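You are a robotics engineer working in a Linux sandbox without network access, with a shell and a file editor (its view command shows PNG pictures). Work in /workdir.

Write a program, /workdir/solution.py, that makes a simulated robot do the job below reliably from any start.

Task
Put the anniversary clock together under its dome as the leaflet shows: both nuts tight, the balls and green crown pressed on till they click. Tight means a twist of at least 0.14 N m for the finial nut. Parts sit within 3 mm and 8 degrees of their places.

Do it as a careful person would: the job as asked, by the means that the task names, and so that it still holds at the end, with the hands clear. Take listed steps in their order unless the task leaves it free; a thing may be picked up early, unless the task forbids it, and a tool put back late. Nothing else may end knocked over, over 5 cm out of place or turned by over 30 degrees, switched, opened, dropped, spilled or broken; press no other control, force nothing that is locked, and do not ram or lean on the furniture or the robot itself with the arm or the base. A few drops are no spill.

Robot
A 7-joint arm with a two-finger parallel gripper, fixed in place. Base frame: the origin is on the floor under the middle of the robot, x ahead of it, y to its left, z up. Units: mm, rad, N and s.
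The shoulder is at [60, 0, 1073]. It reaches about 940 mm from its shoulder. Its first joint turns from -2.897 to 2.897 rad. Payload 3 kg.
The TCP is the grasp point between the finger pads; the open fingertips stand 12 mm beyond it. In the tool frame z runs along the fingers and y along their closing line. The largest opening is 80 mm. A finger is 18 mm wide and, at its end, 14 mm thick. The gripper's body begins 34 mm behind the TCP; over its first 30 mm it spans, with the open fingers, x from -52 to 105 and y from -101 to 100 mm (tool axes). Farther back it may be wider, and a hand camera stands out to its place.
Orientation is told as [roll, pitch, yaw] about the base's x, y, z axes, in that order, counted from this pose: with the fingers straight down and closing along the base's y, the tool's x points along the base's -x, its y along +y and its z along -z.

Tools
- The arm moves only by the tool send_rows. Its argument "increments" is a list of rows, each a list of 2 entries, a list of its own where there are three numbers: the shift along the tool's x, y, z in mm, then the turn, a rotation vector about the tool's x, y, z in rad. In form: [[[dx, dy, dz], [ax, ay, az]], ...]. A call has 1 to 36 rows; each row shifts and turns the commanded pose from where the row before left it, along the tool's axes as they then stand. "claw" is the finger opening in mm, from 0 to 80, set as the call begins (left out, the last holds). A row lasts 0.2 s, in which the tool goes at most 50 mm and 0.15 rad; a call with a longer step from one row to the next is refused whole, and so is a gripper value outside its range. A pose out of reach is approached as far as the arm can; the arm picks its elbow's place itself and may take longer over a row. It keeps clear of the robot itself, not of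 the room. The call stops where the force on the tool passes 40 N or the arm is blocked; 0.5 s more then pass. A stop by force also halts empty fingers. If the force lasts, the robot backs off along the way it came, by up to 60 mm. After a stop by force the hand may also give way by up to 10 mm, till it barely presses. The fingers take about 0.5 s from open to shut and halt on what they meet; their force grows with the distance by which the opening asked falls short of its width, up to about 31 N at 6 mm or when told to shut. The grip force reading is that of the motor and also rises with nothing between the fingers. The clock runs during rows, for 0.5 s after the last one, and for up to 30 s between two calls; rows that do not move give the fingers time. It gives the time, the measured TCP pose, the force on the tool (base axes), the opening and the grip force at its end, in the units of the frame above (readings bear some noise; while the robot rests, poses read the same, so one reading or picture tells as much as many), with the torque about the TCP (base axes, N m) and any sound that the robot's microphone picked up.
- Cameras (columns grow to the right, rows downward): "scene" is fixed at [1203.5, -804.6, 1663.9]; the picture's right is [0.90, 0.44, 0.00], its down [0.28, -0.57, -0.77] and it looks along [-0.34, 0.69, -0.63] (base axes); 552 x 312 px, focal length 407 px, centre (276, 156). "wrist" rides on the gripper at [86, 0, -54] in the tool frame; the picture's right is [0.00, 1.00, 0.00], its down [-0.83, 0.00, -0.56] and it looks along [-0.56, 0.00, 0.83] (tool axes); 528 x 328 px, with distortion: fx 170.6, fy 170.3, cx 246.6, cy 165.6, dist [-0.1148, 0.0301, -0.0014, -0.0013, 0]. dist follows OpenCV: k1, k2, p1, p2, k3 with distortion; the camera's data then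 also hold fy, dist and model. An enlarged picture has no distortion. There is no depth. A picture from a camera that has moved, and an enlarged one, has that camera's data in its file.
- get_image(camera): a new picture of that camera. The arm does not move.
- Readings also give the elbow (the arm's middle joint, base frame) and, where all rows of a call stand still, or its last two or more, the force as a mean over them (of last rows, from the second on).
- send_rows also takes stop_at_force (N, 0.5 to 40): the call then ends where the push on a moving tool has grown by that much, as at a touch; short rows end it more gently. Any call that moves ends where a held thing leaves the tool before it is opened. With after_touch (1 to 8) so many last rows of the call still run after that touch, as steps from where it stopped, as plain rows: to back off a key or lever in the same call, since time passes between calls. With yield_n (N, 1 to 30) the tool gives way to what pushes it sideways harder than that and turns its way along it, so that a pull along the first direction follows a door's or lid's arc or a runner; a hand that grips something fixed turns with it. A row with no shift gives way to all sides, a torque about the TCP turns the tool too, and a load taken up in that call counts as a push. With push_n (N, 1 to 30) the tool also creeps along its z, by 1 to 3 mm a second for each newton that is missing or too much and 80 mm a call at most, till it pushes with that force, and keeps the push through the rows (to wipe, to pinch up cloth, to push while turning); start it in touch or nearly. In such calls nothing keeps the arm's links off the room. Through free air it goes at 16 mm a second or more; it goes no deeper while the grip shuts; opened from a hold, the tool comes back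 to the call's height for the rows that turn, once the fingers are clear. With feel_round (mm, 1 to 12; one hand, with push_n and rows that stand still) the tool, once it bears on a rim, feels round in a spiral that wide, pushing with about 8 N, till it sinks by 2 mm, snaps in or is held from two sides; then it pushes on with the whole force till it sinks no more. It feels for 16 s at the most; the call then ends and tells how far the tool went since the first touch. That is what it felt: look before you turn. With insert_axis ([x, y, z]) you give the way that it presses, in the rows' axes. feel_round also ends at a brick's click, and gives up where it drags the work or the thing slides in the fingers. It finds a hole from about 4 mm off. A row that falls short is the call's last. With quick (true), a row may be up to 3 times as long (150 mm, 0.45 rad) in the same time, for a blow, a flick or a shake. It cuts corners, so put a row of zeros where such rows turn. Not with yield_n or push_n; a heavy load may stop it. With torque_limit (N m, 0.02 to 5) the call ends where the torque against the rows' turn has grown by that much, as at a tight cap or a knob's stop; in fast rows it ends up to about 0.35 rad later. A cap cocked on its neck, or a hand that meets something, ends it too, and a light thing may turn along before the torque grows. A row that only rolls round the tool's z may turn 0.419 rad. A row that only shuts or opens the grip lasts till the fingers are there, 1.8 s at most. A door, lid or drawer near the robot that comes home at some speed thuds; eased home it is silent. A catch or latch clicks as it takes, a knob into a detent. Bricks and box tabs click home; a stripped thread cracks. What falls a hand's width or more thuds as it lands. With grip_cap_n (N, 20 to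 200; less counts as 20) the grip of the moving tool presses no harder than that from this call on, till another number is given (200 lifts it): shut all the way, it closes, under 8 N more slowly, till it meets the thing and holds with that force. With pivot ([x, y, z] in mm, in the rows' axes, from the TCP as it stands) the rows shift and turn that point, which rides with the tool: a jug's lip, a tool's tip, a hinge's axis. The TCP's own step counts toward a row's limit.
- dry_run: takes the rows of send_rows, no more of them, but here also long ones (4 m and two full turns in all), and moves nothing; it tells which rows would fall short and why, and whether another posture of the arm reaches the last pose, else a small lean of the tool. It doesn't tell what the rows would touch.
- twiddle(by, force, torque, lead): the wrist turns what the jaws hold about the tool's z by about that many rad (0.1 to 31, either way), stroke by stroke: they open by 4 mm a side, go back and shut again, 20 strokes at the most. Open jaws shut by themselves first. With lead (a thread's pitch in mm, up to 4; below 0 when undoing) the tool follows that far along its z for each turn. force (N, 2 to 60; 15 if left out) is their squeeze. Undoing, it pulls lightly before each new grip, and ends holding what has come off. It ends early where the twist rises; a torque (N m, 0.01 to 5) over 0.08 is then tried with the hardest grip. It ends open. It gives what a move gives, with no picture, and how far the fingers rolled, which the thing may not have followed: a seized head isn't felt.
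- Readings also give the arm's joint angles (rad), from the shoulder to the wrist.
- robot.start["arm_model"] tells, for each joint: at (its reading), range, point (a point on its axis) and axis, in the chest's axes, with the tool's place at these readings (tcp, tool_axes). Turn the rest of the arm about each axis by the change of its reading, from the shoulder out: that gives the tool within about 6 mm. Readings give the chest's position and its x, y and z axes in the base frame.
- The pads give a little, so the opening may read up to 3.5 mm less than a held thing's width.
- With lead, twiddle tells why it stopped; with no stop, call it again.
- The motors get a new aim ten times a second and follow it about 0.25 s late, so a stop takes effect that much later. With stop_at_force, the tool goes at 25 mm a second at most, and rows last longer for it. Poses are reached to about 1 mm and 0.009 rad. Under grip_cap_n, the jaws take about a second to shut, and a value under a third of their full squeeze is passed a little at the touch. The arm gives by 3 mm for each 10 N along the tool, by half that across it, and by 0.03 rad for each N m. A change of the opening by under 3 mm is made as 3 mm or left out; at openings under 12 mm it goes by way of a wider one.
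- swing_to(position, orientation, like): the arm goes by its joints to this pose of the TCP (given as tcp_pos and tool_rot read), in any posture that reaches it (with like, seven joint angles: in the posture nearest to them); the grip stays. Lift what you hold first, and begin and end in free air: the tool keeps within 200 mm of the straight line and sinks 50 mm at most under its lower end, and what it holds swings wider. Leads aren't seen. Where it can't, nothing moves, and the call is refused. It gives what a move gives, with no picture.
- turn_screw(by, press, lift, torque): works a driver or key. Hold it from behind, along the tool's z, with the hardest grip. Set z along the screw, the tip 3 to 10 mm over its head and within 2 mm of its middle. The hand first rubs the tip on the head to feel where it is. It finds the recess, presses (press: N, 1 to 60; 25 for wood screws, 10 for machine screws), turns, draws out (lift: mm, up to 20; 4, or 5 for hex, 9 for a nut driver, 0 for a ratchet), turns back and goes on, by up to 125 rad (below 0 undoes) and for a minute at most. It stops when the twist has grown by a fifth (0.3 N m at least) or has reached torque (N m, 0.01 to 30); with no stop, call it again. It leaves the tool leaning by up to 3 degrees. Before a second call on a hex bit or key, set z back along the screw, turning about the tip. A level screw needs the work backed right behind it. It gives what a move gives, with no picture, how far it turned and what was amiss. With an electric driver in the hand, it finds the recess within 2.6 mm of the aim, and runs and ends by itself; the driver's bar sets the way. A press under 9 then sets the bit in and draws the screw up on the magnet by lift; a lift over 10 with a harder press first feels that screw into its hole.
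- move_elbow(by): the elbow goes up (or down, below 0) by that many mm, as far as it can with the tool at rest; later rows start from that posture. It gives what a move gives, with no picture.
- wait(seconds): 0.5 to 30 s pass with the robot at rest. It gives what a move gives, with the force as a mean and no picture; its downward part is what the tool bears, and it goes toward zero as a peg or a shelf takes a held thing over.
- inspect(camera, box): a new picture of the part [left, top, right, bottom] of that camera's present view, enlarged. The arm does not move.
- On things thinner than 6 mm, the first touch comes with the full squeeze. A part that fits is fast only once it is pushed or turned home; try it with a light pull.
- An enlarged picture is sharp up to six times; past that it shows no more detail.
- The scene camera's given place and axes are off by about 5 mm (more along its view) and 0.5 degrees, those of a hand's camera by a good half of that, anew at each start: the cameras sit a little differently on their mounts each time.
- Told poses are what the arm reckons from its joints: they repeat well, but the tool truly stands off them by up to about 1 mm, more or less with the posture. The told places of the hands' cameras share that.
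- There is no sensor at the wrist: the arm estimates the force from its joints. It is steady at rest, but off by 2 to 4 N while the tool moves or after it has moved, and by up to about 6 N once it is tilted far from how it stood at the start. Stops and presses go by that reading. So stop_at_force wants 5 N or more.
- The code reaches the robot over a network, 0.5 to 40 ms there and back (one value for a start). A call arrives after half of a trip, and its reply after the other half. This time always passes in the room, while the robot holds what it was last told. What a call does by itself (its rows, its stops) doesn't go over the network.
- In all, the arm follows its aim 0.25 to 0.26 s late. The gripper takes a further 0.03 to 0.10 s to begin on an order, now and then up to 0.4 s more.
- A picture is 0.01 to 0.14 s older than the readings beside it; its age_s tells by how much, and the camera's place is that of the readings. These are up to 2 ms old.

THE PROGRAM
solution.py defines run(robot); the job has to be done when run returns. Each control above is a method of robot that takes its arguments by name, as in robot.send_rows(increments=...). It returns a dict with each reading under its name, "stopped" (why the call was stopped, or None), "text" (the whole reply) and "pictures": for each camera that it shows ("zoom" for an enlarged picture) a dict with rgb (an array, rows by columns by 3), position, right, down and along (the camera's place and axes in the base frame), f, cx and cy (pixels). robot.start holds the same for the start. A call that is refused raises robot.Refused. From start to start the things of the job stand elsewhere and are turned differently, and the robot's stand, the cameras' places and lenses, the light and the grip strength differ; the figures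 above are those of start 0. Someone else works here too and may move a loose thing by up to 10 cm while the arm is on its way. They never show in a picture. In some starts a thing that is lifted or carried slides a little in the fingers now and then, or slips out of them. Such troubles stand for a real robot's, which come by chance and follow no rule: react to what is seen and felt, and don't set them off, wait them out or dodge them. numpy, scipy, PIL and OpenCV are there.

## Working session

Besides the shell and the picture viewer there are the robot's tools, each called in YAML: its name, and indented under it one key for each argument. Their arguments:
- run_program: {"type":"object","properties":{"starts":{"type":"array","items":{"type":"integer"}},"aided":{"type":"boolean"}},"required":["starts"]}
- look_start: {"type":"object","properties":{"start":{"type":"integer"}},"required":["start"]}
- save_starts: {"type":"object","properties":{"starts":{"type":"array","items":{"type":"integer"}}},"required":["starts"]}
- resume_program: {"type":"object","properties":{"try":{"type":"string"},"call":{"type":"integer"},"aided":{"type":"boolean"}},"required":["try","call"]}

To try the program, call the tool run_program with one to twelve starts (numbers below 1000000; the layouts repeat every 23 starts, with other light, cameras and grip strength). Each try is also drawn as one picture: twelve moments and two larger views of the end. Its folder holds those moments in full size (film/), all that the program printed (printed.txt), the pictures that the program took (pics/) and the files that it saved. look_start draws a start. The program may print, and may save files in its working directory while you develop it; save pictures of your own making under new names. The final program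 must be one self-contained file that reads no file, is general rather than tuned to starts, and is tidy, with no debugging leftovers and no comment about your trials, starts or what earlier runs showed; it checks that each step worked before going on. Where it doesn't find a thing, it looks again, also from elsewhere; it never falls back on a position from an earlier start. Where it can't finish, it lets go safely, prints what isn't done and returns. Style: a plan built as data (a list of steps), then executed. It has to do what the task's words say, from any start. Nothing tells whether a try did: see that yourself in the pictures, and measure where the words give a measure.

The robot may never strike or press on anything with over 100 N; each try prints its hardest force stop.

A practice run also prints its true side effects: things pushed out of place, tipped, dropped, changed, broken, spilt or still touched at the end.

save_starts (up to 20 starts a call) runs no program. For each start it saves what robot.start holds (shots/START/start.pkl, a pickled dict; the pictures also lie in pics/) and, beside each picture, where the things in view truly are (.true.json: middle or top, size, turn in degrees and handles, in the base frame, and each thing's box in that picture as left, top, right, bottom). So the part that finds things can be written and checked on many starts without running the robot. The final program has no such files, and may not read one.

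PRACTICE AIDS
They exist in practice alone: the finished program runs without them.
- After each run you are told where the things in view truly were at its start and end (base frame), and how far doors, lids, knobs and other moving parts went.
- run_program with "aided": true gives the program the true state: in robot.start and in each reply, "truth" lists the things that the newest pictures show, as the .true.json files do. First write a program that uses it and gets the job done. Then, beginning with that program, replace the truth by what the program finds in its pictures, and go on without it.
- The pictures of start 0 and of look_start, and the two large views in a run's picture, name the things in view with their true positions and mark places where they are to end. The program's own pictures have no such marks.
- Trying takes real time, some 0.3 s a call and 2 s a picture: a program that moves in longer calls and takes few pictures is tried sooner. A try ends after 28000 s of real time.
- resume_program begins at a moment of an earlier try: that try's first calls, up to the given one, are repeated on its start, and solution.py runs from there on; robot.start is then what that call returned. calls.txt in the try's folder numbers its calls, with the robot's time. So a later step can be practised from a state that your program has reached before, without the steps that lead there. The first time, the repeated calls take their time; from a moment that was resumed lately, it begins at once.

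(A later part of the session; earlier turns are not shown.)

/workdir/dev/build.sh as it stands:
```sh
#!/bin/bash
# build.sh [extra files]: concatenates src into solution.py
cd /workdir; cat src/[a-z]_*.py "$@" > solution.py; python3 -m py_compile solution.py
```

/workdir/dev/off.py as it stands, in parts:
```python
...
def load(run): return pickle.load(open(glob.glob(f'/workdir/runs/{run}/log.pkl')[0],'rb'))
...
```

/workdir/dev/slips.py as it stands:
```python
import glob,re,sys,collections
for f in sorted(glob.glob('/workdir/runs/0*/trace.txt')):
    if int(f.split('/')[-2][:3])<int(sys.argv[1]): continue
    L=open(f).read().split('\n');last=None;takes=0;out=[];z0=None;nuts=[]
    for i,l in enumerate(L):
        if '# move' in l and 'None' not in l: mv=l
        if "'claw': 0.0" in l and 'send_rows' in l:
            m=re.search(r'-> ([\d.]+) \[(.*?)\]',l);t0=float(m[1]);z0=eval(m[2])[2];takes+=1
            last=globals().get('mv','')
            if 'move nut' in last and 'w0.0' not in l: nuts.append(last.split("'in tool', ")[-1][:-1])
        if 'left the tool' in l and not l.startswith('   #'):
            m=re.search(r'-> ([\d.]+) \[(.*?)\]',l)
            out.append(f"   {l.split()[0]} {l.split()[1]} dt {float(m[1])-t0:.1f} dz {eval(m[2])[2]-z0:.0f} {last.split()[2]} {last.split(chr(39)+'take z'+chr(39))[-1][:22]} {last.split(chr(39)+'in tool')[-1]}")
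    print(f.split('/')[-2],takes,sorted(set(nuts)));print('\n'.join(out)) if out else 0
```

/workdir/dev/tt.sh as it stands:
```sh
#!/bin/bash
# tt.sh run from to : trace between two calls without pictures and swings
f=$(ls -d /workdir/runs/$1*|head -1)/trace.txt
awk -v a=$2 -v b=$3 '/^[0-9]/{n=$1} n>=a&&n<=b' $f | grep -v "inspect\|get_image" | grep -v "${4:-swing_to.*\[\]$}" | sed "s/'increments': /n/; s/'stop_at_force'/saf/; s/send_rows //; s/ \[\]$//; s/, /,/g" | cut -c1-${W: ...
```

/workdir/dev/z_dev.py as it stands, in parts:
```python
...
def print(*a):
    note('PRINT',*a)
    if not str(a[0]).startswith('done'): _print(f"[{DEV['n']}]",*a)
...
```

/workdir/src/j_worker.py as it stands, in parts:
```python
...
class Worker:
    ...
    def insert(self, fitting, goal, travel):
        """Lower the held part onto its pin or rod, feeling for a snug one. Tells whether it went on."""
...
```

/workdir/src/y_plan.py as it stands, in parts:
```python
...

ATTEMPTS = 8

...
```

```bash
cd /workdir && W=170 dev/tt.sh 043_start41 196 254 | grep -v "move ball" | head -60; grep "hole\|ball did not\|insert -> .* ball\|lower ->" runs/043_start41/trace.txt | cut -c1-140 | sed -n 2,24p
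```

```text
   # held ball [0.74] in tool [1.49,0.02,17.79] [-0.17,0.0,-0.99] ERR [-1.4,0.0,-0.4] tilt 1/7 yaw -161/72.0
   # update pendulum 1 True [0.55] [642.24,-399.78,773.99] ERR [-0.3,0.2,-1.1] tilt 1/2 yaw 4/-86.0
199 {n4,saf: 8.0} -> 264.3 [614.6,-401.7,809.8] [0.007,-0.157,0.07] F[0.5,-0.6,0.1] w16.5
200 {n1,saf: 8.0} -> 265.0 [615.1,-401.9,811.1] [0.007,-0.157,0.07] F[0.2,0.4,-0.3] w16.5
201 {n12,saf: 6.0} -> 267.6 [616.0,-402.7,805.8] [0.007,-0.157,0.07] F[0.5,-0.3,0.9] w16.5 ["stopped in row 11: the force on the tool changed by as much as was asked; the
   # lower -> 8.71 ERR [-0.6,0.5,-1.0] tilt 1/7 yaw -161/72.0
   # insert -> False ball [0.9,-0.75,8.71]
202 {n5} -> 269.1 [614.6,-401.4,841.2] [0.007,-0.158,0.078] F[0.3,-0.8,-1.6] w16.5
   # held ball [0.73] in tool [1.5,0.03,17.79] [-0.17,0.0,-0.99] ERR [-1.1,0.1,-0.6] tilt 1/7 yaw -160/72.0
   # update pendulum 1 True [0.57] [642.94,-399.71,774.02] ERR [-0.0,0.3,-1.1] tilt 0/0 yaw 5/-85.0
205 {n4,saf: 8.0} -> 271.2 [614.6,-401.4,809.9] [0.003,-0.169,0.08] F[1.3,-0.9,-0.9] w16.5
206 {n1,saf: 8.0} -> 271.9 [615.2,-402.3,811.0] [0.003,-0.169,0.08] F[1.3,-0.5,-1.5] w16.5
207 {n12,saf: 6.0} -> 274.8 [615.2,-402.3,805.9] [0.003,-0.169,0.08] F[0.1,-1.2,0.0] w16.5 ["stopped in row 12: the force on the tool changed by as much as was asked; the
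   # lower -> 9.16 ERR [-1.3,-0.1,-0.9] tilt 0/8 yaw -160/72.0
   # insert -> False ball [-0.3,-0.26,9.16]
208 {n5} -> 276.3 [616.0,-402.1,840.5] [0.003,-0.169,0.08] F[1.1,-0.1,-1.9] w16.5
213 {n4,saf: 8.0} -> 284.9 [461.5,150.8,765.9] [0.003,-0.175,-2.885] F[0.1,-0.6,-0.2] w16.5
214 {n1,saf: 8.0} -> 285.6 [461.3,150.9,766.9] [0.003,-0.175,-2.885] F[-0.4,-0.8,-0.4] w16.5
215 {n12,saf: 6.0} -> 288.5 [461.3,150.3,758.7] [0.003,-0.175,-2.885] F[0.4,0.0,0.9] w16.5
216 {n1,saf: 8.0} -> 289.2 [461.2,150.1,758.0] [0.003,-0.175,-2.885] F[0.2,-0.2,2.3] w16.5
   # lower -> -0.49 ERR [1.7,0.6,-0.8] tilt 0/9 yaw 30/-97.0
217 {n2,'claw': 33.0} -> 290.1 [461.2,150.2,756.9] [0.003,-0.175,-2.885] F[0.6,0.5,1.3] w32.5
218 {n6} -> 291.8 [472.5,153.5,826.8] [0.003,-0.175,-2.885] F[-1.2,-0.8,-1.4] w32.5
   # update ball 2 True [0.82,0.8] [457.25,148.98,740.51] ERR [0.2,-0.0,0.5] tilt 0/0 yaw 30/-97.0
   # hole None ERR [0.2,-0.0,0.5] tilt 0/0 yaw 30/-97.0
   # PRINT trouble (press ball 2 onto the pendulum): the ball did not go on
   # STATE 253
   # lower -> 0.22 ERR [0.5, -0.1, -1.0] tilt 0/0 yaw 4/-86.0
   # lower -> 1.21 ERR [-1.2, 0.2, 0.3] tilt 0/1 yaw -11/-92.0
   # insert -> True ball [-0.29, -0.0, 1.41]
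   # lower -> 8.71 ERR [-0.6, 0.5, -1.0] tilt 1/7 yaw -161/72.0
   # insert -> False ball [0.9, -0.75, 8.71]
   # lower -> 9.16 ERR [-1.3, -0.1, -0.9] tilt 0/8 yaw -160/72.0
   # insert -> False ball [-0.3, -0.26, 9.16]
   # lower -> -0.49 ERR [1.7, 0.6, -0.8] tilt 0/9 yaw 30/-97.0
   # hole None ERR [0.2, -0.0, 0.5] tilt 0/0 yaw 30/-97.0
   # PRINT trouble (press ball 2 onto the pendulum): the ball did not go on
   # lower -> 6.53 ERR [-1.0, -0.4, -0.8] tilt 0/0 yaw -130/40.0
   # insert -> False ball [-0.78, -0.43, 6.53]
   # lower -> 8.09 ERR [-1.3, -0.2, -0.1] tilt 0/1 yaw -130/41.0
   # insert -> False ball [-0.3, 0.07, 8.09]
   # lower -> -1.19 ERR [0.8, -1.8, -0.5] tilt 0/0 yaw -0/170.0
   # hole None ERR [0.4, 0.2, 0.5] tilt 0/0 yaw 0/170.0
   # PRINT trouble (press ball 2 onto the pendulum): the ball did not go on
   # lower -> 0.32 ERR [-0.1, 0.3, -2.0] tilt 0/1 yaw -130/40.0
   # insert -> True ball [0.09, -0.43, 0.42]
   # lower -> 1.79 ERR [-0.9, 0.4, 0.1] tilt 0/0 yaw 4/-123.0
   # insert -> True ball [-0.8, 0.88, 2.59]
   # lower -> 0.93 ERR [-0.8, -0.1, -0.4] tilt 0/0 yaw -130/-73.0
   # insert -> True ball [-0.01, 0.21, 1.83]
```

```bash
cd /workdir && grep "hole\|PRINT trouble\|insert -> .* ball\|lower ->\|===== press\|held ball\|feel_round" runs/043_start38/trace.txt | sed 's/in tool.*ERR/ERR/; s/yaw.*//; s/   # //; s/send_rows.*feel_round.*/feel/' | cut -c1-100 | awk '/held ball/{h=$0; sub(/.*tilt/,"",h); next} /^lower/{printf "L%s(h%s,%s) ", $3,h,$NF; next} /^insert/{printf "%s; ", $3; next} {print}' | head -50; python3 dev/slips.py 041 | cut -c1-200
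```

```text
L0.11(h,0/0) ===== press ball 1 onto the pendulum
L8.91(h 0/155 ,0/155) False; L8.79(h 0/155 ,0/158) False; L-1.24(h 0/155 ,0/158) hole [-0.36, 0.23, 0.9] ERR [-0.8, 0.4, 1.4] tilt 0/155 
L1.33(h 0/155 ,66/89) hole [0.99, -0.07, -0.16] ERR [0.1, -0.6, -0.1] tilt 0/81 
L4.74(h 0/155 ,66/17) hole None ERR [-0.3, 0.4, -0.3] tilt 0/0 
PRINT trouble (press ball 1 onto the pendulum): the ball did not go on
L0.61(h 0/0 ,0/3) True; ===== press ball 2 onto the pendulum
L1.13(h 1/2 ,1/8) True; ===== press ball 3 onto the pendulum
PRINT trouble (press ball 3 onto the pendulum): the ball slipped out of the fingers
L9.13(h 0/81 ,0/81) False; L9.08(h 0/81 ,0/83) False; L-1.48(h 0/81 ,0/82) hole [-0.77, 0.62, -0.16] ERR [-0.8, 0.6, 1.2] tilt 0/81 
L-0.74(h 0/81 ,66/15) hole None ERR [-0.5, -0.6, -0.2] tilt 0/0 
PRINT trouble (press ball 3 onto the pendulum): the ball did not go on
PRINT trouble (press ball 3 onto the pendulum): the arm was stopped on its way (the held thing left 
L9.14(h 0/157 ,0/158) False; L8.58(h 0/158 ,1/162) False; L-2.08(h 0/158 ,0/162) hole [-0.36, 0.23, 0.9] ERR [-0.5, -0.5, 1.3] tilt 0/155 
L-0.12(h 0/158 ,0/155) hole [-0.31, 0.31, 0.9] ERR [-0.2, -0.2, 1.3] tilt 0/155 
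L0.73(h 0/158 ,66/89) hole [1.0, 0.01, -0.03] ERR [0.5, 0.1, -0.2] tilt 0/87 
L0.03(h 0/158 ,0/86) hole [0.96, -0.23, -0.18] ERR [0.5, -0.2, 1.3] tilt 0/81 
L3.13(h 0/158 ,50/31) hole None ERR [-0.1, -0.1, -0.1] tilt 0/0 
PRINT trouble (press ball 3 onto the pendulum): the ball did not go on
L0.99(h 0/4 ,0/4) True; ===== press ball 4 onto the pendulum
L-0.02(h 0/4 ,0/123) L8.54(h 1/122 ,1/122) False; L8.9(h 0/123 ,0/122) False; L-1.53(h 0/123 ,0/122) hole [-0.55, -0.63, 0.55] ERR [-1.1, -0.6, 1.3] tilt 0/123 
L0.08(h 0/123 ,66/58) hole [0.82, -0.05, -0.58] ERR [0.6, -0.1, -1.1] tilt 0/53 
L0.03(h 0/123 ,0/53) hole [0.78, -0.18, -0.6] ERR [0.4, -0.1, 0.3] tilt 0/53 
L1.1(h 0/123 ,53/1) hole None ERR [-1.0, 0.0, -0.3] tilt 0/0 
PRINT trouble (press ball 4 onto the pendulum): the ball did not go on
L0.33(h 0/1 ,0/0) True; L-0.28(h 0/1 ,0/1) PRINT trouble (put foot 2 on its rod): the foot slipped out of the fingers
L0.21(h 0/1 ,0/180) L0.45(h 0/1 ,0/0) L-0.23(h 0/1 ,0/0) L-0.21(h 0/1 ,0/1) L2.94(h 0/1 ,0/0) L0.76(h 0/1 ,0/0) L0.29(h 0/1 ,0/0) ===== press the crown onto the movement
L-0.59(h 0/1 ,97/96) L10.4(h 0/1 ,0/2) 2047 feel
L0.24(h 0/1 ,0/0) 041_start0 28 ['[-5.9, 0.1, 7.7]', '[-6.4, 0.0, 7.0]', '[0.7, -14.5, 8.0]', '[6.4, 0.0, 7.0]']
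041_start11 24 ['[-5.7, 0.1, 7.3]', '[-6.4, 0.0, 7.0]', '[-6.8, -0.0, 8.3]']
041_start13 25 ['[-6.1, 0.7, 6.4]', '[-6.4, 0.0, 7.0]', '[-7.2, -0.1, 7.1]', '[-7.5, -0.1, 8.4]']
   723 send_rows dt 1.8 dz 51 dome , [0.5, -0.5, -0.71],  ', [162.6, -0.0, 166.1])
041_start14 22 ['[-6.2, 0.1, 8.2]', '[-6.3, 0.0, 8.2]', '[-6.4, 0.0, 7.0]']
041_start6 20 ['[-5.1, 0.0, 8.4]', '[-6.2, 0.0, 9.2]', '[5.4, -0.1, 6.8]', '[6.4, 0.0, 7.0]']
041_start9 24 ['[-5.8, -0.1, 7.5]', '[-6.0, -0.0, 7.1]', '[-6.4, 0.0, 7.0]']
042_start12 22 ['[5.4, -0.1, 7.3]', '[6.2, 0.0, 9.2]', '[6.4, -0.1, 8.9]', '[6.4, 0.0, 7.0]']
042_start16 0 []
042_start17 24 ['[-6.4, 0.0, 7.0]', '[-6.8, 0.1, 6.7]', '[-6.9, 0.0, 8.0]']
042_start19 22 ['[-5.0, 0.0, 9.5]', '[-6.2, 0.0, 9.2]', '[6.4, -0.0, 7.6]', '[6.4, 0.0, 7.0]']
042_start29 23 ['[-6.0, 0.1, 8.8]', '[-6.2, 0.0, 9.2]', '[6.4, 0.0, 7.0]', '[6.5, 0.1, 7.6]']
042_start43 22 ['[-5.5, 0.0, 10.7]', '[-6.0, -0.1, 10.8]', '[-6.4, 0.0, 7.0]', '[-6.5, 0.0, 6.8]']
043_start16 23 ['[-6.4, 0.0, 7.0]', '[-6.5, -0.1, 6.8]', '[6.4, 0.0, 7.0]', '[6.5, -0.1, 7.4]']
043_start24 26 ['[-0.0, 15.0, 8.0]', '[-20.0, 0.8, 5.0]', '[-6.2, 0.0, 9.2]', '[-6.5, -0.1, 9.7]', '[5.7, -0.1, 8.3]', '[6.4, 0.0, 7.0]']
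043_start30 28 ['[-6.4, -0.1, 7.1]', '[-6.4, 0.0, 7.0]', '[5.5, 0.0, 10.7]', '[5.6, -0.1, 11.8]']
043_start33 16 []
   490 swing_to dt 3.0 dz 102 platform , [-0.02, 0.06, -1.0], ', [0.0, 0.0, 14.5])
   542 send_rows dt 20.1 dz 117 platform , [-0.03, 0.05, -1.0], ', [0.0, 0.0, 20.5])
043_start38 41 ['[-6.4, 0.0, 7.0]', '[-7.2, 0.2, 8.0]', '[5.2, 0.3, 11.6]', '[5.5, 0.0, 10.7]']
   464 send_rows dt 1.4 dz 50 ball , [-0.17, 0.04, -0.98] ', [-1.4, 0.0, 15.7])
   729 swing_to dt 2.4 dz 50 ball , [-0.17, -0.04, -0.98 ', [-1.4, -0.0, 15.7])
   1682 send_rows dt 1.5 dz 50 foot , [0.35, 0.35, -0.87], ', [-3.7, 0.0, 15.5])
043_start41 26 ['[-6.2, -0.4, 6.3]', '[-6.4, 0.0, 7.0]', '[-7.2, 0.0, 7.5]', '[6.4, 0.0, 7.0]']
```

```bash
cd /workdir && sed -i 's/^ATTEMPTS = 8/ATTEMPTS = 12/' src/y_plan.py && dev/build.sh dev/z_dev.py && rm -rf runs/03[8-9]*/pics runs/040*/pics
```

```text
(no output)
```

run_program:
  starts: [33,25,26,27,44,45]
  aided: true

```text
start 33: the program ran to its end; ended at 1393 s after 836 calls; force stops 0; side effects: none; picture: runs/044_start33/film.png
truly, at the start (base frame, mm): clock base middle [480.0, 524.0, 801.0], turned -132.0 degrees; pendulum middle [260.0, 817.0, 769.0], turned 55.0 degrees; pillar foot middle [399.0, 623.0, 746.0], turned -178.0 degrees; clock pillar middle [300.0, 441.0, 771.0], turned 124.0 degrees; pillar foot middle [470.0, 700.0, 746.0], turned 95.0 degrees; clock pillar middle [47.0, 647.0, 771.0], turned -131.0 degrees; clock platform middle [596.0, 249.0, 751.0], turned 142.0 degrees; clock movement middle [411.0, 780.0, 781.0], turned 36.0 degrees; glass dome middle [799.0, 373.0, 860.0], turned 26.0 degrees; pendulum ball middle [17.0, 725.0, 749.0], turned -75.0 degrees; pendulum ball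 middle [95.0, 624.0, 749.0], turned -96.0 degrees; pendulum ball middle [285.0, 490.0, 749.0], turned 114.0 degrees; pendulum ball middle [164.0, 764.0, 760.0], turned -128.0 degrees; finial nut middle [468.0, 322.0, 749.0], turned -69.0 degrees; finial nut middle [392.0, 347.0, 749.0], turned 53.0 degrees; clock crown middle [333.0, 653.0, 748.0], turned -135.0 degrees
truly, at the end (base frame, mm): clock base middle [479.0, 522.0, 801.0], turned -132.0 degrees; pendulum middle [479.0, 523.0, 804.0], turned 138.0 degrees; clock pillar middle [447.0, 487.0, 814.0], turned 112.0 degrees; clock pillar middle [512.0, 558.0, 814.0], turned -95.0 degrees; clock platform middle [479.0, 522.0, 852.0], turned -132.0 degrees; clock movement middle [480.0, 522.0, 891.0], turned 46.0 degrees; glass dome middle [479.0, 524.0, 882.0], turned 40.0 degrees; finial nut middle [447.0, 487.0, 865.0], turned 160.0 degrees; finial nut middle [512.0, 558.0, 865.0], turned -117.0 degrees; clock crown middle [480.0, 522.0, 940.0], turned -59.0 degrees
[57] trouble (put the pendulum on the centre pin): the pendulum is not where it was
[456] trouble (put pillar 1 on its rod): the pillar slipped out of the fingers
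[647] trouble (screw nut 2 tight): the arm was stopped on its way (the held thing left the tool; the commanded pose is now the measured one)
calls 836 pics 319 real 1489s cpu 122s mem 446

start 25: the program ran to its end; ended at 1630 s after 1016 calls; force stops 0; side effects: none; picture: runs/044_start25/film.png
truly, at the start (base frame, mm): clock base middle [642.0, 225.0, 801.0], turned -50.0 degrees; pendulum middle [540.0, 51.0, 769.0], turned 175.0 degrees; pillar foot middle [406.0, 385.0, 746.0], turned -61.0 degrees; clock pillar middle [467.0, 414.0, 771.0], turned -79.0 degrees; pillar foot middle [587.0, 421.0, 746.0], turned 67.0 degrees; clock pillar middle [346.0, 235.0, 782.0], turned -72.0 degrees; clock platform middle [424.0, 134.0, 747.0], turned 96.0 degrees; clock movement middle [752.0, 313.0, 781.0], turned -49.0 degrees; glass dome middle [859.0, 107.0, 860.0], turned -106.0 degrees; pendulum ball middle [186.0, 367.0, 750.0], turned 106.0 degrees; finial nut middle [758.0, -80.0, 749.0], turned -110.0 degrees; finial nut middle [764.0, 15.0, 749.0], turned 43.0 degrees; clock crown middle [545.0, 370.0, 748.0], turned 91.0 degrees; clock parts board middle [341.0, 291.0, 749.0], turned -40.0 degrees
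truly, at the end (base frame, mm): clock base middle [642.0, 225.0, 801.0], turned -49.0 degrees; pendulum middle [643.0, 225.0, 804.0], turned -50.0 degrees; clock pillar middle [611.0, 262.0, 814.0], turned -97.0 degrees; clock pillar middle [674.0, 188.0, 814.0], turned -88.0 degrees; clock platform middle [642.0, 224.0, 852.0], turned 131.0 degrees; clock movement middle [642.0, 224.0, 891.0], turned -49.0 degrees; glass dome middle [645.0, 225.0, 882.0], turned -95.0 degrees; pendulum ball middle [626.0, 245.0, 789.0], turned 150.0 degrees; pendulum ball middle [623.0, 208.0, 789.0], turned -148.0 degrees; finial nut middle [611.0, 261.0, 865.0], turned 89.0 degrees; finial nut middle [674.0, 189.0, 865.0], turned -116.0 degrees; clock crown middle [642.0, 224.0, 940.0], turned -125.0 degrees; clock parts board middle [341.0, 291.0, 749.0], turned -40.0 degrees
[159] trouble (press ball 2 onto the pendulum): the ball is not where it was
[445] trouble (press ball 4 onto the pendulum): the ball did not go on
calls 1016 pics 365 real 1674s cpu 142s mem 448

start 26: the program ran to its end; ended at 2780 s after 2333 calls; force stops 0; side effects: none; picture: runs/044_start26/film.png
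truly, at the start (base frame, mm): clock base middle [493.0, 502.0, 801.0], turned -47.0 degrees; pendulum middle [378.0, 645.0, 769.0], turned 44.0 degrees; pillar foot middle [354.0, 776.0, 746.0], turned -17.0 degrees; clock pillar middle [144.0, 563.0, 771.0], turned 100.0 degrees; pillar foot middle [424.0, 717.0, 746.0], turned -48.0 degrees; clock pillar middle [132.0, 699.0, 747.0], turned -138.0 degrees; clock platform middle [568.0, 172.0, 751.0], turned 63.0 degrees; clock movement middle [589.0, 398.0, 781.0], turned -37.0 degrees; glass dome middle [818.0, 240.0, 860.0], turned -120.0 degrees; pendulum ball middle [178.0, 496.0, 749.0], turned -154.0 degrees; pendulum ball middle [352.0, 378.0, 749.0], turned 128.0 degrees; pendulum ball middle [260.0, 521.0, 760.0], turned 25.0 degrees; pendulum ball middle [181.0, 723.0, 749.0], turned -44.0 degrees; finial nut middle [347.0, 452.0, 749.0], turned 32.0 degrees; finial nut middle [690.0, 440.0, 749.0], turned -14.0 degrees; clock crown middle [566.0, 613.0, 748.0], turned -146.0 degrees
truly, at the end (base frame, mm): clock base middle [493.0, 503.0, 801.0], turned -47.0 degrees; pendulum middle [494.0, 503.0, 804.0], turned 134.0 degrees; clock pillar middle [461.0, 538.0, 814.0], turned 64.0 degrees; clock pillar middle [526.0, 468.0, 814.0], turned -76.0 degrees; clock platform middle [494.0, 503.0, 852.0], turned 133.0 degrees; clock movement middle [493.0, 503.0, 891.0], turned -47.0 degrees; glass dome middle [495.0, 504.0, 882.0], turned -92.0 degrees; finial nut middle [526.0, 468.0, 865.0], turned -16.0 degrees; finial nut middle [461.0, 538.0, 865.0], turned 122.0 degrees; clock crown middle [493.0, 504.0, 940.0], turned -166.0 degrees; platform rest middle [512.0, 232.0, 749.0], turned -59.0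 degrees
[303] trouble (press ball 4 onto the pendulum): the ball slipped out of the fingers
[416] trouble (press ball 4 onto the pendulum): the ball is not where it was
[515] trouble (press ball 4 onto the pendulum): the ball can't be found
[614] trouble (press ball 4 onto the pendulum): the ball can't be found
[713] trouble (press ball 4 onto the pendulum): the ball can't be found
[812] trouble (press ball 4 onto the pendulum): the ball can't be found
[911] trouble (press ball 4 onto the pendulum): the ball can't be found
[1459] trouble (press ball 4 onto the pendulum): the ball did not go on
[1826] trouble (press ball 4 onto the pendulum): the ball did not go on
calls 2333 pics 1061 real 2518s cpu 209s mem 556

start 27: the program ran to its end; ended at 1339 s after 794 calls; force stops 0; side effects: none; picture: runs/044_start27/film.png
truly, at the start (base frame, mm): clock base middle [550.0, 413.0, 801.0], turned -48.0 degrees; pendulum middle [473.0, 721.0, 769.0], turned -125.0 degrees; pillar foot middle [434.0, 564.0, 746.0], turned -129.0 degrees; clock pillar middle [184.0, 596.0, 771.0], turned 174.0 degrees; pillar foot middle [447.0, 507.0, 746.0], turned -17.0 degrees; clock pillar middle [146.0, 553.0, 771.0], turned 115.0 degrees; clock platform middle [667.0, 173.0, 765.0], turned -119.0 degrees; clock movement middle [406.0, 352.0, 781.0], turned 48.0 degrees; glass dome middle [909.0, 278.0, 860.0], turned 72.0 degrees; pendulum ball middle [367.0, 378.0, 749.0], turned -41.0 degrees; pendulum ball middle [301.0, 421.0, 749.0], turned 26.0 degrees; pendulum ball middle [592.0, 603.0, 749.0], turned -70.0 degrees; pendulum ball middle [281.0, 472.0, 749.0], turned -83.0 degrees; finial nut middle [457.0, 317.0, 749.0], turned 41.0 degrees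; finial nut middle [506.0, 284.0, 749.0], turned -104.0 degrees; clock crown middle [637.0, 556.0, 748.0], turned 38.0 degrees
truly, at the end (base frame, mm): clock base middle [550.0, 413.0, 801.0], turned -47.0 degrees; pendulum middle [551.0, 413.0, 804.0], turned 42.0 degrees; pillar foot middle [584.0, 378.0, 777.0], turned -145.0 degrees; clock pillar middle [517.0, 448.0, 814.0], turned 141.0 degrees; clock pillar middle [584.0, 378.0, 814.0], turned 66.0 degrees; clock platform middle [550.0, 413.0, 852.0], turned -47.0 degrees; clock movement middle [550.0, 413.0, 891.0], turned -47.0 degrees; glass dome middle [550.0, 412.0, 882.0], turned -169.0 degrees; pendulum ball middle [533.0, 433.0, 789.0], turned -43.0 degrees; pendulum ball middle [568.0, 394.0, 789.0], turned 20.0 degrees; pendulum ball middle [531.0, 396.0, 789.0], turned 95.0 degrees; finial nut middle [517.0, 448.0, 865.0], turned 147.0 degrees; finial nut middle [583.0, 378.0, 865.0], turned -65.0 degrees; clock crown middle [550.0, 413.0, 940.0], turned -159.0 degrees; platform rest middle [629.0, 174.0, 749.0], turned -16.0 degrees
calls 794 pics 285 real 1442s cpu 127s mem 445

start 44: the program ran to its end; ended at 1604 s after 983 calls; force stops 0; side effects: none; picture: runs/044_start44/film.png
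truly, at the start (base frame, mm): clock base middle [506.0, 107.0, 801.0], turned 28.0 degrees; pendulum middle [566.0, 309.0, 769.0], turned -24.0 degrees; pillar foot middle [453.0, 378.0, 746.0], turned 53.0 degrees; clock pillar middle [651.0, 320.0, 771.0], turned -7.0 degrees; pillar foot middle [638.0, 447.0, 746.0], turned -145.0 degrees; clock pillar middle [607.0, 366.0, 771.0], turned -55.0 degrees; clock platform middle [820.0, 210.0, 747.0], turned -75.0 degrees; clock movement middle [744.0, 106.0, 781.0], turned 78.0 degrees; glass dome middle [896.0, -141.0, 860.0], turned -48.0 degrees; pendulum ball middle [462.0, 456.0, 749.0], turned 27.0 degrees; pendulum ball middle [653.0, 384.0, 749.0], turned 101.0 degrees; pendulum ball middle [662.0, 192.0, 749.0], turned -39.0 degrees; pendulum ball middle [651.0, 258.0, 749.0], turned -33.0 degrees; finial nut middle [905.0, 246.0, 749.0], turned -148.0 degrees; finial nut middle [859.0, 92.0, 749.0], turned -133.0 degrees; clock crown middle [349.0, 550.0, 748.0], turned 90.0 degrees
truly, at the end (base frame, mm): clock base middle [506.0, 106.0, 801.0], turned 28.0 degrees; pendulum middle [506.0, 106.0, 804.0], turned 26.0 degrees; clock pillar middle [463.0, 84.0, 814.0], turned -25.0 degrees; clock pillar middle [548.0, 129.0, 814.0], turned -78.0 degrees; clock platform middle [507.0, 107.0, 852.0], turned -153.0 degrees; clock movement middle [507.0, 106.0, 891.0], turned 28.0 degrees; glass dome middle [506.0, 107.0, 882.0], turned 145.0 degrees; pendulum ball middle [483.0, 95.0, 789.0], turned 93.0 degrees; pendulum ball middle [518.0, 83.0, 789.0], turned -24.0 degrees; pendulum ball middle [529.0, 118.0, 789.0], turned 31.0 degrees; finial nut middle [464.0, 84.0, 865.0], turned -134.0 degrees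; finial nut middle [548.0, 129.0, 865.0], turned 51.0 degrees; clock crown middle [507.0, 107.0, 940.0], turned -61.0 degrees; platform rest middle [679.0, -14.0, 749.0], turned -45.0 degrees
[210] trouble (press ball 3 onto the pendulum): the arm was stopped on its way (the held thing left the tool; the commanded pose is now the measured one)
[431] trouble (press ball 4 onto the pendulum): the ball did not go on
[547] trouble (put foot 2 on its rod): the arm was stopped on its way (the held thing left the tool; the commanded pose is now the measured one)
[684] trouble (lay the platform on the pillars): the arm was stopped on its way (the held thing left the tool; the commanded pose is now the measured one)
calls 983 pics 343 real 1569s cpu 126s mem 453

start 45: the program ran to its end; ended at 1588 s after 1199 calls; force stops 0; side effects: ac nut0 is still touched; picture: runs/044_start45/film.png
truly, at the start (base frame, mm): clock base middle [601.0, 229.0, 801.0], turned -45.0 degrees; pendulum middle [731.0, 398.0, 769.0], turned -120.0 degrees; pillar foot middle [653.0, 335.0, 746.0], turned 20.0 degrees; clock pillar middle [495.0, 557.0, 771.0], turned 175.0 degrees; pillar foot middle [330.0, 442.0, 750.0], turned -127.0 degrees; clock pillar middle [707.0, 154.0, 771.0], turned 155.0 degrees; clock platform middle [508.0, 144.0, 747.0], turned -39.0 degrees; clock movement middle [831.0, 222.0, 781.0], turned -12.0 degrees; glass dome middle [982.0, 62.0, 860.0], turned -149.0 degrees; pendulum ball middle [416.0, 193.0, 749.0], turned -92.0 degrees; pendulum ball middle [559.0, 555.0, 749.0], turned 72.0 degrees; pendulum ball middle [633.0, 392.0, 749.0], turned -25.0 degrees; pendulum ball middle [410.0, 363.0, 760.0], turned -157.0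 degrees; finial nut middle [778.0, 71.0, 749.0], turned -64.0 degrees; clock crown middle [331.0, 489.0, 748.0], turned 9.0 degrees; clock parts board middle [413.0, 343.0, 749.0], turned -47.0 degrees
truly, at the end (base frame, mm): clock base middle [601.0, 230.0, 801.0], turned -45.0 degrees; pendulum middle [601.0, 230.0, 804.0], turned -44.0 degrees; pillar foot middle [635.0, 195.0, 777.0], turned 6.0 degrees; clock pillar middle [495.0, 557.0, 771.0], turned 175.0 degrees; pillar foot middle [330.0, 442.0, 750.0], turned -127.0 degrees; clock pillar middle [707.0, 154.0, 771.0], turned 155.0 degrees; clock platform middle [508.0, 144.0, 747.0], turned -39.0 degrees; clock movement middle [831.0, 222.0, 781.0], turned -12.0 degrees; glass dome middle [982.0, 62.0, 860.0], turned -149.0 degrees; pendulum ball middle [620.0, 212.0, 789.0], turned -152.0 degrees; pendulum ball middle [619.0, 249.0, 789.0], turned 58.0 degrees; pendulum ball middle [583.0, 248.0, 789.0], turned 52.0 degrees; pendulum ball middle [583.0, 212.0, 789.0], turned 24.0 degrees; finial nut middle [565.0, 266.0, 888.0], turned -33.0 degrees; finial nut middle [849.0, -101.0, 749.0], turned 161.0 degrees; clock crown middle [331.0, 489.0, 748.0], turned 9.0 degrees
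[343] trouble (press ball 4 onto the pendulum): the ball did not go on
[481] trouble (put foot 1 on its rod): the foot did not go on
[510] trouble (put foot 1 on its rod): the foot is not where it was
[595] trouble (put foot 1 on its rod): the foot did not go on
[665] trouble (put foot 1 on its rod): the foot did not go on
[753] trouble (put foot 1 on its rod): the foot did not go on
[810] trouble (put foot 2 on its rod): the foot is not where it was
[904] trouble (put foot 2 on its rod): the foot did not go on
[926] trouble (put foot 2 on its rod): the foot is not where it was
[1017] trouble (put foot 2 on its rod): the foot did not go on
[1018] trouble (put foot 2 on its rod): the arm was stopped on its way (the held thing left the tool; the commanded pose is now the measured one)
[1101] trouble (put foot 2 on its rod): the foot did not go on
[1124] trouble (put foot 2 on its rod): the foot is not where it was
[1199] trouble (put foot 2 on its rod): the foot did not go on
[1199] trouble (put foot 2 on its rod): there is no place to put the foot down
[1199] trouble (put foot 2 on its rod): there is no place to put the foot down
[1199] trouble (put foot 2 on its rod): there is no place to put the foot down
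[1199] trouble (put foot 2 on its rod): there is no place to put the foot down
[1199] could not stand clear: there is no place to put the foot down
[1199] not done: put foot 2 on its rod; put pillar 1 on its rod; put pillar 2 on its rod; lay the platform on the pillars; screw nut 1 tight; screw nut 2 tight; stand the movement on the platform; press the crown onto the movement; set the dome over the clock; look the clock over; stand clear
calls 1199 pics 475 real 1406s cpu 201s mem 455
```

```bash
cd /workdir && sed -n '/survey/,/PRINT done: find/p' runs/044_start45/trace.txt | cut -c1-90 | grep "foot\|nut\|crown\|survey"; grep -n "update foot\|update nut\|held foot\|PRINT trouble" runs/044_start45/trace.txt | head -14 | cut -c1-160; sed -n 1,94p src/h_chart.py
```

```text
   # survey 22.71 table 739.68 mount [-0.16, 0.54, 0.26] [-7.66, -6.36, 1.66]
   #    foot [650.5, 332.54, 745.68]
   #    crown [330.22, 485.54, 747.52]
   #    foot [773.78, 75.53, 745.68]
   #    nut [847.66, -102.41, 749.23]
   #    nut [329.77, 438.8, 754.68]
488:   # PRINT trouble (press ball 4 onto the pendulum): the ball did not go on
595:   # update foot 2 True [0.3, 0.33] [776.22, 77.47, 739.86] ERR [123.2, -257.5, -0.1] tilt 0/0 yaw 0/20.0
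604:   # update foot 1 True [0.35] [775.18, 74.71, 739.85] ERR [122.2, -260.3, -0.2] tilt 0/0 yaw 0/20.0
611:   # held foot [0.41] in tool [-6.77, 0.09, 16.5] [0.73, -0.0, -0.68] ERR [122.9, -262.7, 46.5] tilt 47/0 yaw 5/20.0
617:   # held foot [0.22] in tool [-6.77, 0.09, 16.5] [0.73, -0.0, -0.68] ERR [-15.9, -142.0, 155.7] tilt 0/0 yaw 15/20.0
630:   # held foot [0.2] in tool [-6.77, 0.09, 16.5] [0.73, -0.0, -0.68] ERR [-17.0, -142.1, 155.3] tilt 0/0 yaw 15/20.0
643:   # held foot [0.18] in tool [-6.77, 0.09, 16.5] [0.73, -0.0, -0.68] ERR [-16.8, -141.9, 155.8] tilt 0/0 yaw 15/20.0
656:   # held foot [0.18] in tool [-6.77, 0.09, 16.5] [0.73, -0.0, -0.68] ERR [-15.4, -142.3, 155.9] tilt 0/0 yaw 15/20.0
669:   # held foot [0.19] in tool [-6.77, 0.09, 16.5] [0.73, -0.0, -0.68] ERR [-18.9, -142.1, 155.5] tilt 0/0 yaw 15/20.0
682:   # held foot [0.24] in tool [-6.77, 0.09, 16.5] [0.73, -0.0, -0.68] ERR [-16.9, -140.4, 155.1] tilt 0/0 yaw 15/20.0
694:   # PRINT trouble (put foot 1 on its rod): the foot did not go on
724:   # update foot 2 True [0.26, 0.33] [224.55, 543.4, 739.74] ERR [-105.5, 101.4, -4.3] tilt 0/90 yaw 90/-127.0
729:   # update foot 1 False [0.01] [224.55, 543.4, 739.74] ERR [-105.5, 101.4, -4.3] tilt 0/90 yaw 90/-127.0
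734:   # update foot 2 False [0.01, 0.01] [224.55, 543.4, 739.74] ERR [-105.5, 101.4, -4.3] tilt 0/90 yaw 90/-127.0


# ---------------------------------------------------------------------------
# Finding things on the table by their colours
# ---------------------------------------------------------------------------

# Each colour's tones (light, warm, green) beside the table's, and their spread.
COLOURS = {"table": ((-0.1, 0.0, 0.0), (0.3, 0.06, 0.04)),
           "pale": ((0.3, 0.27, 0.03), (0.5, 0.12, 0.04)),
           "wood": ((0.3, 0.69, 0.12), (0.25, 0.13, 0.04)),
           "brass": ((-0.3, 1.05, 0.3), (0.4, 0.3, 0.12)),
           "green": ((-0.5, 0.15, 0.37), (0.4, 0.24, 0.12))}
FARTHEST = 1040.0


def table_tones(views):
    tones = np.concatenate([view.tones[::8, ::8].reshape(-1, 3) for view in views])
    return np.median(tones[tones[:, 1] < np.percentile(tones[:, 1], 15) + 0.1], axis=0)


def colour_shares(view, reference):
    """For each colour, how likely each pixel is to show it. Shiny parts may mirror other colours."""
    tones = view.softened(1.0) - reference.astype(np.float32)
    likely = {name: (1 + (((tones - np.float32(mean)) / np.float32(spread)) ** 2).sum(2) / 4) ** -3.5 / np.prod(spread)
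              for name, (mean, spread) in COLOURS.items()}
    total = sum(likely.values())
    shares = {name: np.float32(value / total) for name, value in likely.items()}
    ground = shares["table"] + shares["wood"]
    for name in ("brass", "green"):
        shares[name] = 0.6 * shares[name] + 0.4 * (1 - ground)
    return dict(shares, any=1 - shares["table"], ground=ground)


class Chart:
    """Level maps, at any height, of the colours that some enlarged pictures show round a point of the table."""

    CELL = 3.0

    def __init__(self, views, reference, table):
        self.views, self.shares = views, [colour_shares(view, reference) for view in views]
        self.clear = [np.ones(view.rgb.shape[:2], np.float32) for view in views]
        self.covered, seen = set(), []
        for view, shares, clear in zip(views, self.shares, self.clear):
            for shape, pose in view.screens:
                self.blank(view, clear, shape, pose)
            seen.append(view.on_plane(8 * np.argwhere((shares["table"] * clear)[::8, ::8].T > 0.7), table))
        low, high = np.percentile(np.concatenate(seen), (0.2, 99.8), axis=0).clip(-1200, 1200)
        self.origin = np.array([low[0] - 30, low[1] - 30, table])
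        self.size = tuple(int((span + 60) / self.CELL) for span in (high - low)[:2])

    @staticmethod
    def blank(view, clear, shape, pose):
        for hull in shape.hulls:
            corners = cv2.convexHull(np.int32(np.clip(view.project(carry(pose, hull)), -2e4, 2e4)))
            cv2.fillConvexPoly(clear, corners, 0.0)
            cv2.polylines(clear, [corners], True, 0.0, 5)

    def cover(self, things):
        """Leave known things out of the maps, but for those that others may show on or through."""
        for thing in things:
            if thing not in self.covered and thing.kind not in (BOARD, REST, DOME):
                self.covered.add(thing)
                for view, clear in zip(self.views, self.clear):
                    view.screens.append((thing.kind.shape, thing.pose))
                    self.blank(view, clear, thing.kind.shape, thing.pose)

    def layer(self, colour, height):
        """For each cell at this height, the share of the pictures in which it has the colour."""
        total = np.zeros((*self.size[::-1], 2), np.float32)
        for view, shares, clear in zip(self.views, self.shares, self.clear):
            corners = view.on_plane(grid([0, view.size[0]], [0, view.size[1]]), self.origin[2] + height)
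            corners = np.clip((corners - self.origin)[:, :2] / self.CELL, 0, self.size).astype(int)
            (left, top), (right, bottom) = corners.min(0), corners.max(0)
            if right > left and bottom > top:
                lens = np.array([[view.focal[0], 0, view.centre[0]], [0, view.focal[1], view.centre[1]], [0, 0, 1]])
                first = self.origin + (left * self.CELL, top * self.CELL, height)
                mapping = lens @ view.pose[:3, :3].T @ np.c_[X * self.CELL, Y * self.CELL, first - view.eye]
                total[top:bottom, left:right] += cv2.warpPerspective(
                    cv2.merge([shares[colour] * clear, clear]), mapping, (int(right - left), int(bottom - top)),
                    flags=cv2.INTER_LINEAR | cv2.WARP_INVERSE_MAP)
        return total[..., 0] / np.maximum(total[..., 1], 0.5)

    def bare_points(self):
        """Points of the table that are bare for some way round."""
        bare = cv2.erode(np.uint8(self.layer("table", 0) > 0.45), np.ones((25, 25)), borderValue=0)
        return self.origin + np.argwhere(bare[::10, ::10].T) @ np.array([X, Y]) * 10 * self.CELL

    def stencil(self, kind, pose, height):
        """Weights for the cells in the shape's section at this height, and for those in a band round it."""
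        cells = int(kind.shape.radius / self.CELL) + 5
        steps = np.arange(-cells, cells + 1) * self.CELL
        points = grid(steps, steps, [height])
        if kind is DOME:
            outside = np.abs(np.hypot(*points.T[:2]) - DOME_SHAPE.high[0] + 1) - 2
```

```bash
cd /workdir && cat > /tmp/st.py <<'E'
import re,glob,collections,numpy as np
U=collections.defaultdict(list);H=collections.defaultdict(list)
for f in sorted(glob.glob('/workdir/runs/0[34]*/trace.txt')):
    run=f.split('/')[-2]
    if run<'039' or run=='044_start45': continue
    for l in open(f):
        m=re.match(r'   # update (\w+) (\d) True \[([^\]]*)\].*ERR \[([^\]]*)\] tilt (\d+)/(\d+)',l)
        if m:
            s=np.mean(eval('['+m[3]+']'));e=np.linalg.norm(eval('['+m[4]+']')[:2]);U[m[1],min(int(m[2]),2)].append((s,e,run,m[5],m[6]))
        m=re.match(r'   # held (\w+) \[([^\]]*)\].*ERR \[([^\]]*)\]',l)
        if m: H[m[1]].append((float(m[2]),np.linalg.norm(eval('['+m[3]+']')),run))
for k in sorted(U):
    if k[0] in('base','dome','platform','movement','pendulum'): continue
    a=sorted(U[k]);print(k,len(a),'p10 %.2f'%a[len(a)//10][0],[(round(float(s),2),round(float(e)),r[1:3]+r[9:],t+'/'+u) for s,e,r,t,u in a[:4]])
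for k in H:
    a=sorted(H[k]);print('held',k,len(a),[(s,round(float(e)),r[1:3]+r[9:]) for s,e,r in a[:4]])
E
python3 /tmp/st.py; sed -n '/^def resting/,/^$/p' src/a_geometry.py; W=170 dev/tt.sh 044_start45 1190 1199 | tail -8
```

```text
('ball', 1) 203 p10 0.52 [(0.37, 2, '4426', '0/81'), (0.37, 3, '4426', '0/155'), (0.41, 2, '4021', '0/0'), (0.41, 2, '4426', '0/155')]
('ball', 2) 221 p10 0.58 [(0.45, 2, '4014', '0/0'), (0.47, 0, '4021', '0/0'), (0.49, 1, '4014', '0/0'), (0.5, 1, '4426', '0/0')]
('board', 1) 12 p10 0.65 [(0.6, 1, '390', '0/0'), (0.65, 2, '419', '0/0'), (0.67, 0, '390', '0/0'), (0.67, 0, '4333', '0/0')]
('board', 2) 12 p10 0.70 [(0.69, 1, '419', '0/0'), (0.7, 0, '419', '0/0'), (0.7, 1, '390', '0/0'), (0.71, 1, '419', '0/0')]
('crown', 1) 44 p10 0.76 [(0.68, 1, '416', '97/97'), (0.72, 1, '4427', '97/97'), (0.74, 1, '4114', '97/97'), (0.75, 0, '4021', '97/97')]
('crown', 2) 46 p10 0.72 [(0.67, 0, '4426', '97/97'), (0.71, 1, '416', '97/97'), (0.72, 1, '4427', '97/97'), (0.72, 1, '401', '97/97')]
('foot', 1) 78 p10 0.85 [(0.78, 0, '4426', '0/0'), (0.78, 1, '4426', '0/0'), (0.84, 1, '416', '0/0'), (0.84, 2, '4427', '0/0')]
('foot', 2) 81 p10 0.88 [(0.83, 0, '4113', '0/0'), (0.83, 1, '4426', '0/0'), (0.84, 0, '4021', '0/0'), (0.87, 1, '4114', '0/0')]
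('leaflet', 1) 6 p10 0.85 [(0.85, 17, '392', '0/0'), (0.85, 21, '4433', '0/0'), (0.86, 17, '4444', '0/0'), (0.9, 18, '4425', '0/0')]
('leaflet', 2) 2 p10 0.91 [(0.91, 20, '419', '0/0'), (0.93, 18, '4444', '0/0')]
('nut', 1) 97 p10 0.64 [(0.61, 0, '4113', '90/90'), (0.61, 0, '4018', '90/90'), (0.61, 1, '4324', '90/90'), (0.61, 1, '4324', '90/90')]
('nut', 2) 97 p10 0.65 [(0.59, 1, '390', '90/90'), (0.6, 0, '401', '90/90'), (0.6, 0, '419', '90/90'), (0.6, 1, '410', '90/90')]
('pillar', 1) 263 p10 0.76 [(0.6, 1, '4021', '0/0'), (0.6, 2, '4338', '0/0'), (0.61, 1, '4444', '0/0'), (0.63, 2, '4427', '0/0')]
('pillar', 2) 262 p10 0.79 [(0.67, 0, '4113', '0/0'), (0.68, 1, '416', '0/0'), (0.7, 0, '4021', '0/0'), (0.7, 0, '4021', '0/0')]
('rest', 1) 5 p10 0.84 [(0.84, 0, '392', '0/0'), (0.84, 1, '4425', '0/0'), (0.85, 0, '419', '0/0'), (0.88, 1, '4444', '0/0')]
('rest', 2) 5 p10 0.82 [(0.82, 1, '392', '0/0'), (0.85, 0, '4425', '0/0'), (0.85, 1, '4444', '0/0'), (0.87, 0, '419', '0/0')]
held pendulum 69 [(0.56, 1, '4433'), (0.56, 2, '4114'), (0.58, 1, '4014'), (0.59, 0, '4113')]
held ball 343 [(0.1, 36, '4338'), (0.47, 1, '4338'), (0.47, 2, '4341'), (0.5, 2, '4338')]
held foot 143 [(0.69, 1, '4114'), (0.7, 1, '4014'), (0.71, 1, '4113'), (0.73, 1, '416')]
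held pillar 163 [(0.67, 2, '4114'), (0.67, 2, '4338'), (0.68, 2, '4338'), (0.7, 0, '4014')]
held platform 70 [(0.41, 2, '4333'), (0.68, 3, '391'), (0.7, 1, '4021'), (0.7, 2, '4333')]
held nut 137 [(0.58, 3, '4427'), (0.6, 1, '416'), (0.6, 2, '4444'), (0.61, 1, '4114')]
held movement 60 [(0.4, 1, '4426'), (0.42, 1, '4330'), (0.44, 2, '4433'), (0.45, 1, '4426')]
held crown 58 [(0.7, 1, '4426'), (0.7, 2, '4113'), (0.72, 2, '407'), (0.72, 2, '4330')]
held dome 61 [(0.35, 11, '4316'), (0.47, 9, '4316'), (0.49, 2, '410'), (0.5, 4, '4316')]
def resting(shape, turn, floor=0.0):
    """The shape so turned, with its middle over the origin and its lowest point on the floor."""
    pose = turn @ frame(-shape.middle)
    return raised(pose, floor - carry(pose, np.concatenate(shape.hulls))[:, 2].min())
   # move foot 0.0s None
   # move foot 0.0s None
   # PRINT trouble (put foot 2 on its rod): there is no place to put the foot down
   # end put foot 2 on its rod False 417s real 38s cpu
   # move foot 0.0s None
   # move foot 0.0s None
   # PRINT could not stand clear: there is no place to put the foot down
   # PRINT not done: put foot 2 on its rod; put pillar 1 on its rod; put pillar 2 on its rod; lay the platform on the pillars; screw nut 1 tight; screw nut 2 tight; stand
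```

```bash
cd /workdir && W=170 dev/tt.sh 044_start26 300 417 | grep -v "^[0-9]* swing\|move ball" | cut -c1-170 | tail -12; awk '/^[0-9]/{n=$1} n>911 && /update ball|PRINT|hole/' runs/044_start26/trace.txt | head -4 | cut -c1-150; cat > /tmp/v.py <<'E'
import sys;sys.path.insert(0,'/workdir/dev')
from off import *
SS=pickle.load(open('/workdir/runs/044_start26/states.pkl','rb'))
for n in (303,416,515,614,911):
    print(n,[(t['centre'],t['tilt']) for t in SS[n]['truth'] if t['name']=='pendulum ball'],[(d['kind'],d['pose'][:3,3].round()) for d in SS[n]['lost']+SS[n]['mistaken']])
print([(d['kind'],d['pose'][:2,3].round().tolist()) for d in SS[515]['things']])
E
OMP_NUM_THREADS=1 python3 /tmp/v.py
```

```text
301 {n9,saf: 8.0} -> 399.7 [262.2,521.3,767.1] [0.002,-0.176,3.139] F[0.1,-0.7,-0.1] w32.8
302 {n2,'claw': 0.0} -> 400.9 [262.2,521.3,767.1] [0.002,-0.176,3.139] F[0.0,-0.8,-0.2] w17.2
303 {n5} -> 402.3 [261.7,520.9,816.7] [0.002,-0.176,3.139] F[1.1,-0.4,-1.8] w0.0 ['stopped in row 5: the held thing left the tool; the commanded pose is now the measured 
   # PRINT trouble (press ball 4 onto the pendulum): the ball slipped out of the fingers
   # STATE 303
304 {n2,'claw': 80.0} -> 403.7 [261.8,521.2,817.1] [0.002,-0.176,3.139] F[1.1,-0.5,-1.2] w80.0
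   # update pendulum 2 True [0.55,0.63] [492.7,502.23,774.24] ERR [-0.3,0.3,-0.9] tilt 0/0 yaw 133/133.0
   # update movement 2 True [0.5,0.38] [587.78,398.59,740.17] ERR [-0.9,1.0,0.3] tilt 0/0 yaw 144/-37.0
   # update ball 2 False [0.03,0.22] [814.52,-103.08,741.14] ERR [303.5,-586.1,-38.9] tilt 0/0 yaw 0/78.0
   # PRINT trouble (press ball 4 onto the pendulum): the ball is not where it was
   # STATE 416
417 {n2,'claw': 80.0} -> 458.8 [822.8,-104.2,837.7] [0.0,0.0,-0.136] F[0.7,-1.5,-1.1] w80.0
   # update ball 2 True [0.58, 0.58] [329.72, 456.71, 741.1] ERR [-0.3, 0.7, 1.1] tilt 0/155 yaw 0/112.0
   # update ball 1 True [0.59] [330.1, 456.3, 741.24] ERR [0.1, 0.3, 1.2] tilt 0/155 yaw 0/112.0
   # update ball 2 True [0.68, 0.53] [684.66, 149.88, 741.16] ERR [-0.3, 0.9, 1.2] tilt 0/155 yaw 30/142.0
   # hole [-0.4, 0.19, 0.9] ERR [-0.3, 0.9, 1.2] tilt 0/155 yaw 30/142.0
303 [([511.0, 483.0, 789.0], 0), ([475.0, 521.0, 789.0], 0), ([336.0, 454.0, 749.0], 158), ([512.0, 519.0, 789.0], 0)] [('ball', array([260., 521., 801.]))]
416 [([511.0, 483.0, 789.0], 0), ([475.0, 521.0, 789.0], 0), ([330.0, 456.0, 749.0], 155), ([512.0, 519.0, 789.0], 0)] [('ball', array([ 815., -103.,  741.])), ('ball', array([ 815., -103.,  741.]))]
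515 [([511.0, 483.0, 789.0], 0), ([475.0, 521.0, 789.0], 0), ([330.0, 456.0, 749.0], 155), ([512.0, 519.0, 789.0], 0)] [('ball', array([ 815., -103.,  741.])), ('ball', array([ 815., -103.,  741.]))]
614 [([511.0, 483.0, 789.0], 0), ([475.0, 521.0, 789.0], 0), ([330.0, 456.0, 749.0], 155), ([512.0, 519.0, 789.0], 0)] [('ball', array([ 815., -103.,  741.])), ('ball', array([ 815., -103.,  741.]))]
911 [([511.0, 483.0, 789.0], 0), ([475.0, 521.0, 789.0], 0), ([330.0, 456.0, 749.0], 155), ([512.0, 519.0, 789.0], 0)] [('ball', array([ 815., -103.,  741.])), ('ball', array([ 815., -103.,  741.]))]
[('base', [493.0, 502.0]), ('board', [249.0, 598.0]), ('dome', [815.0, 238.0]), ('leaflet', [633.0, 669.0]), ('rest', [512.0, 230.0]), ('movement', [588.0, 399.0]), ('platform', [565.0, 171.0]), ('pillar', [143.0, 563.0]), ('pillar', [153.0, 676.0]), ('pendulum', [493.0, 502.0]), ('foot', [423.0, 714.0]), ('foot', [354.0, 773.0]), ('crown', [801.0, 50.0]), ('ball', [512.0, 520.0]), ('ball', [510.0, 483.0]), ('nut', [673.0, 443.0]), ('ball', [475.0, 521.0]), ('nut', [333.0, 443.0])]
```

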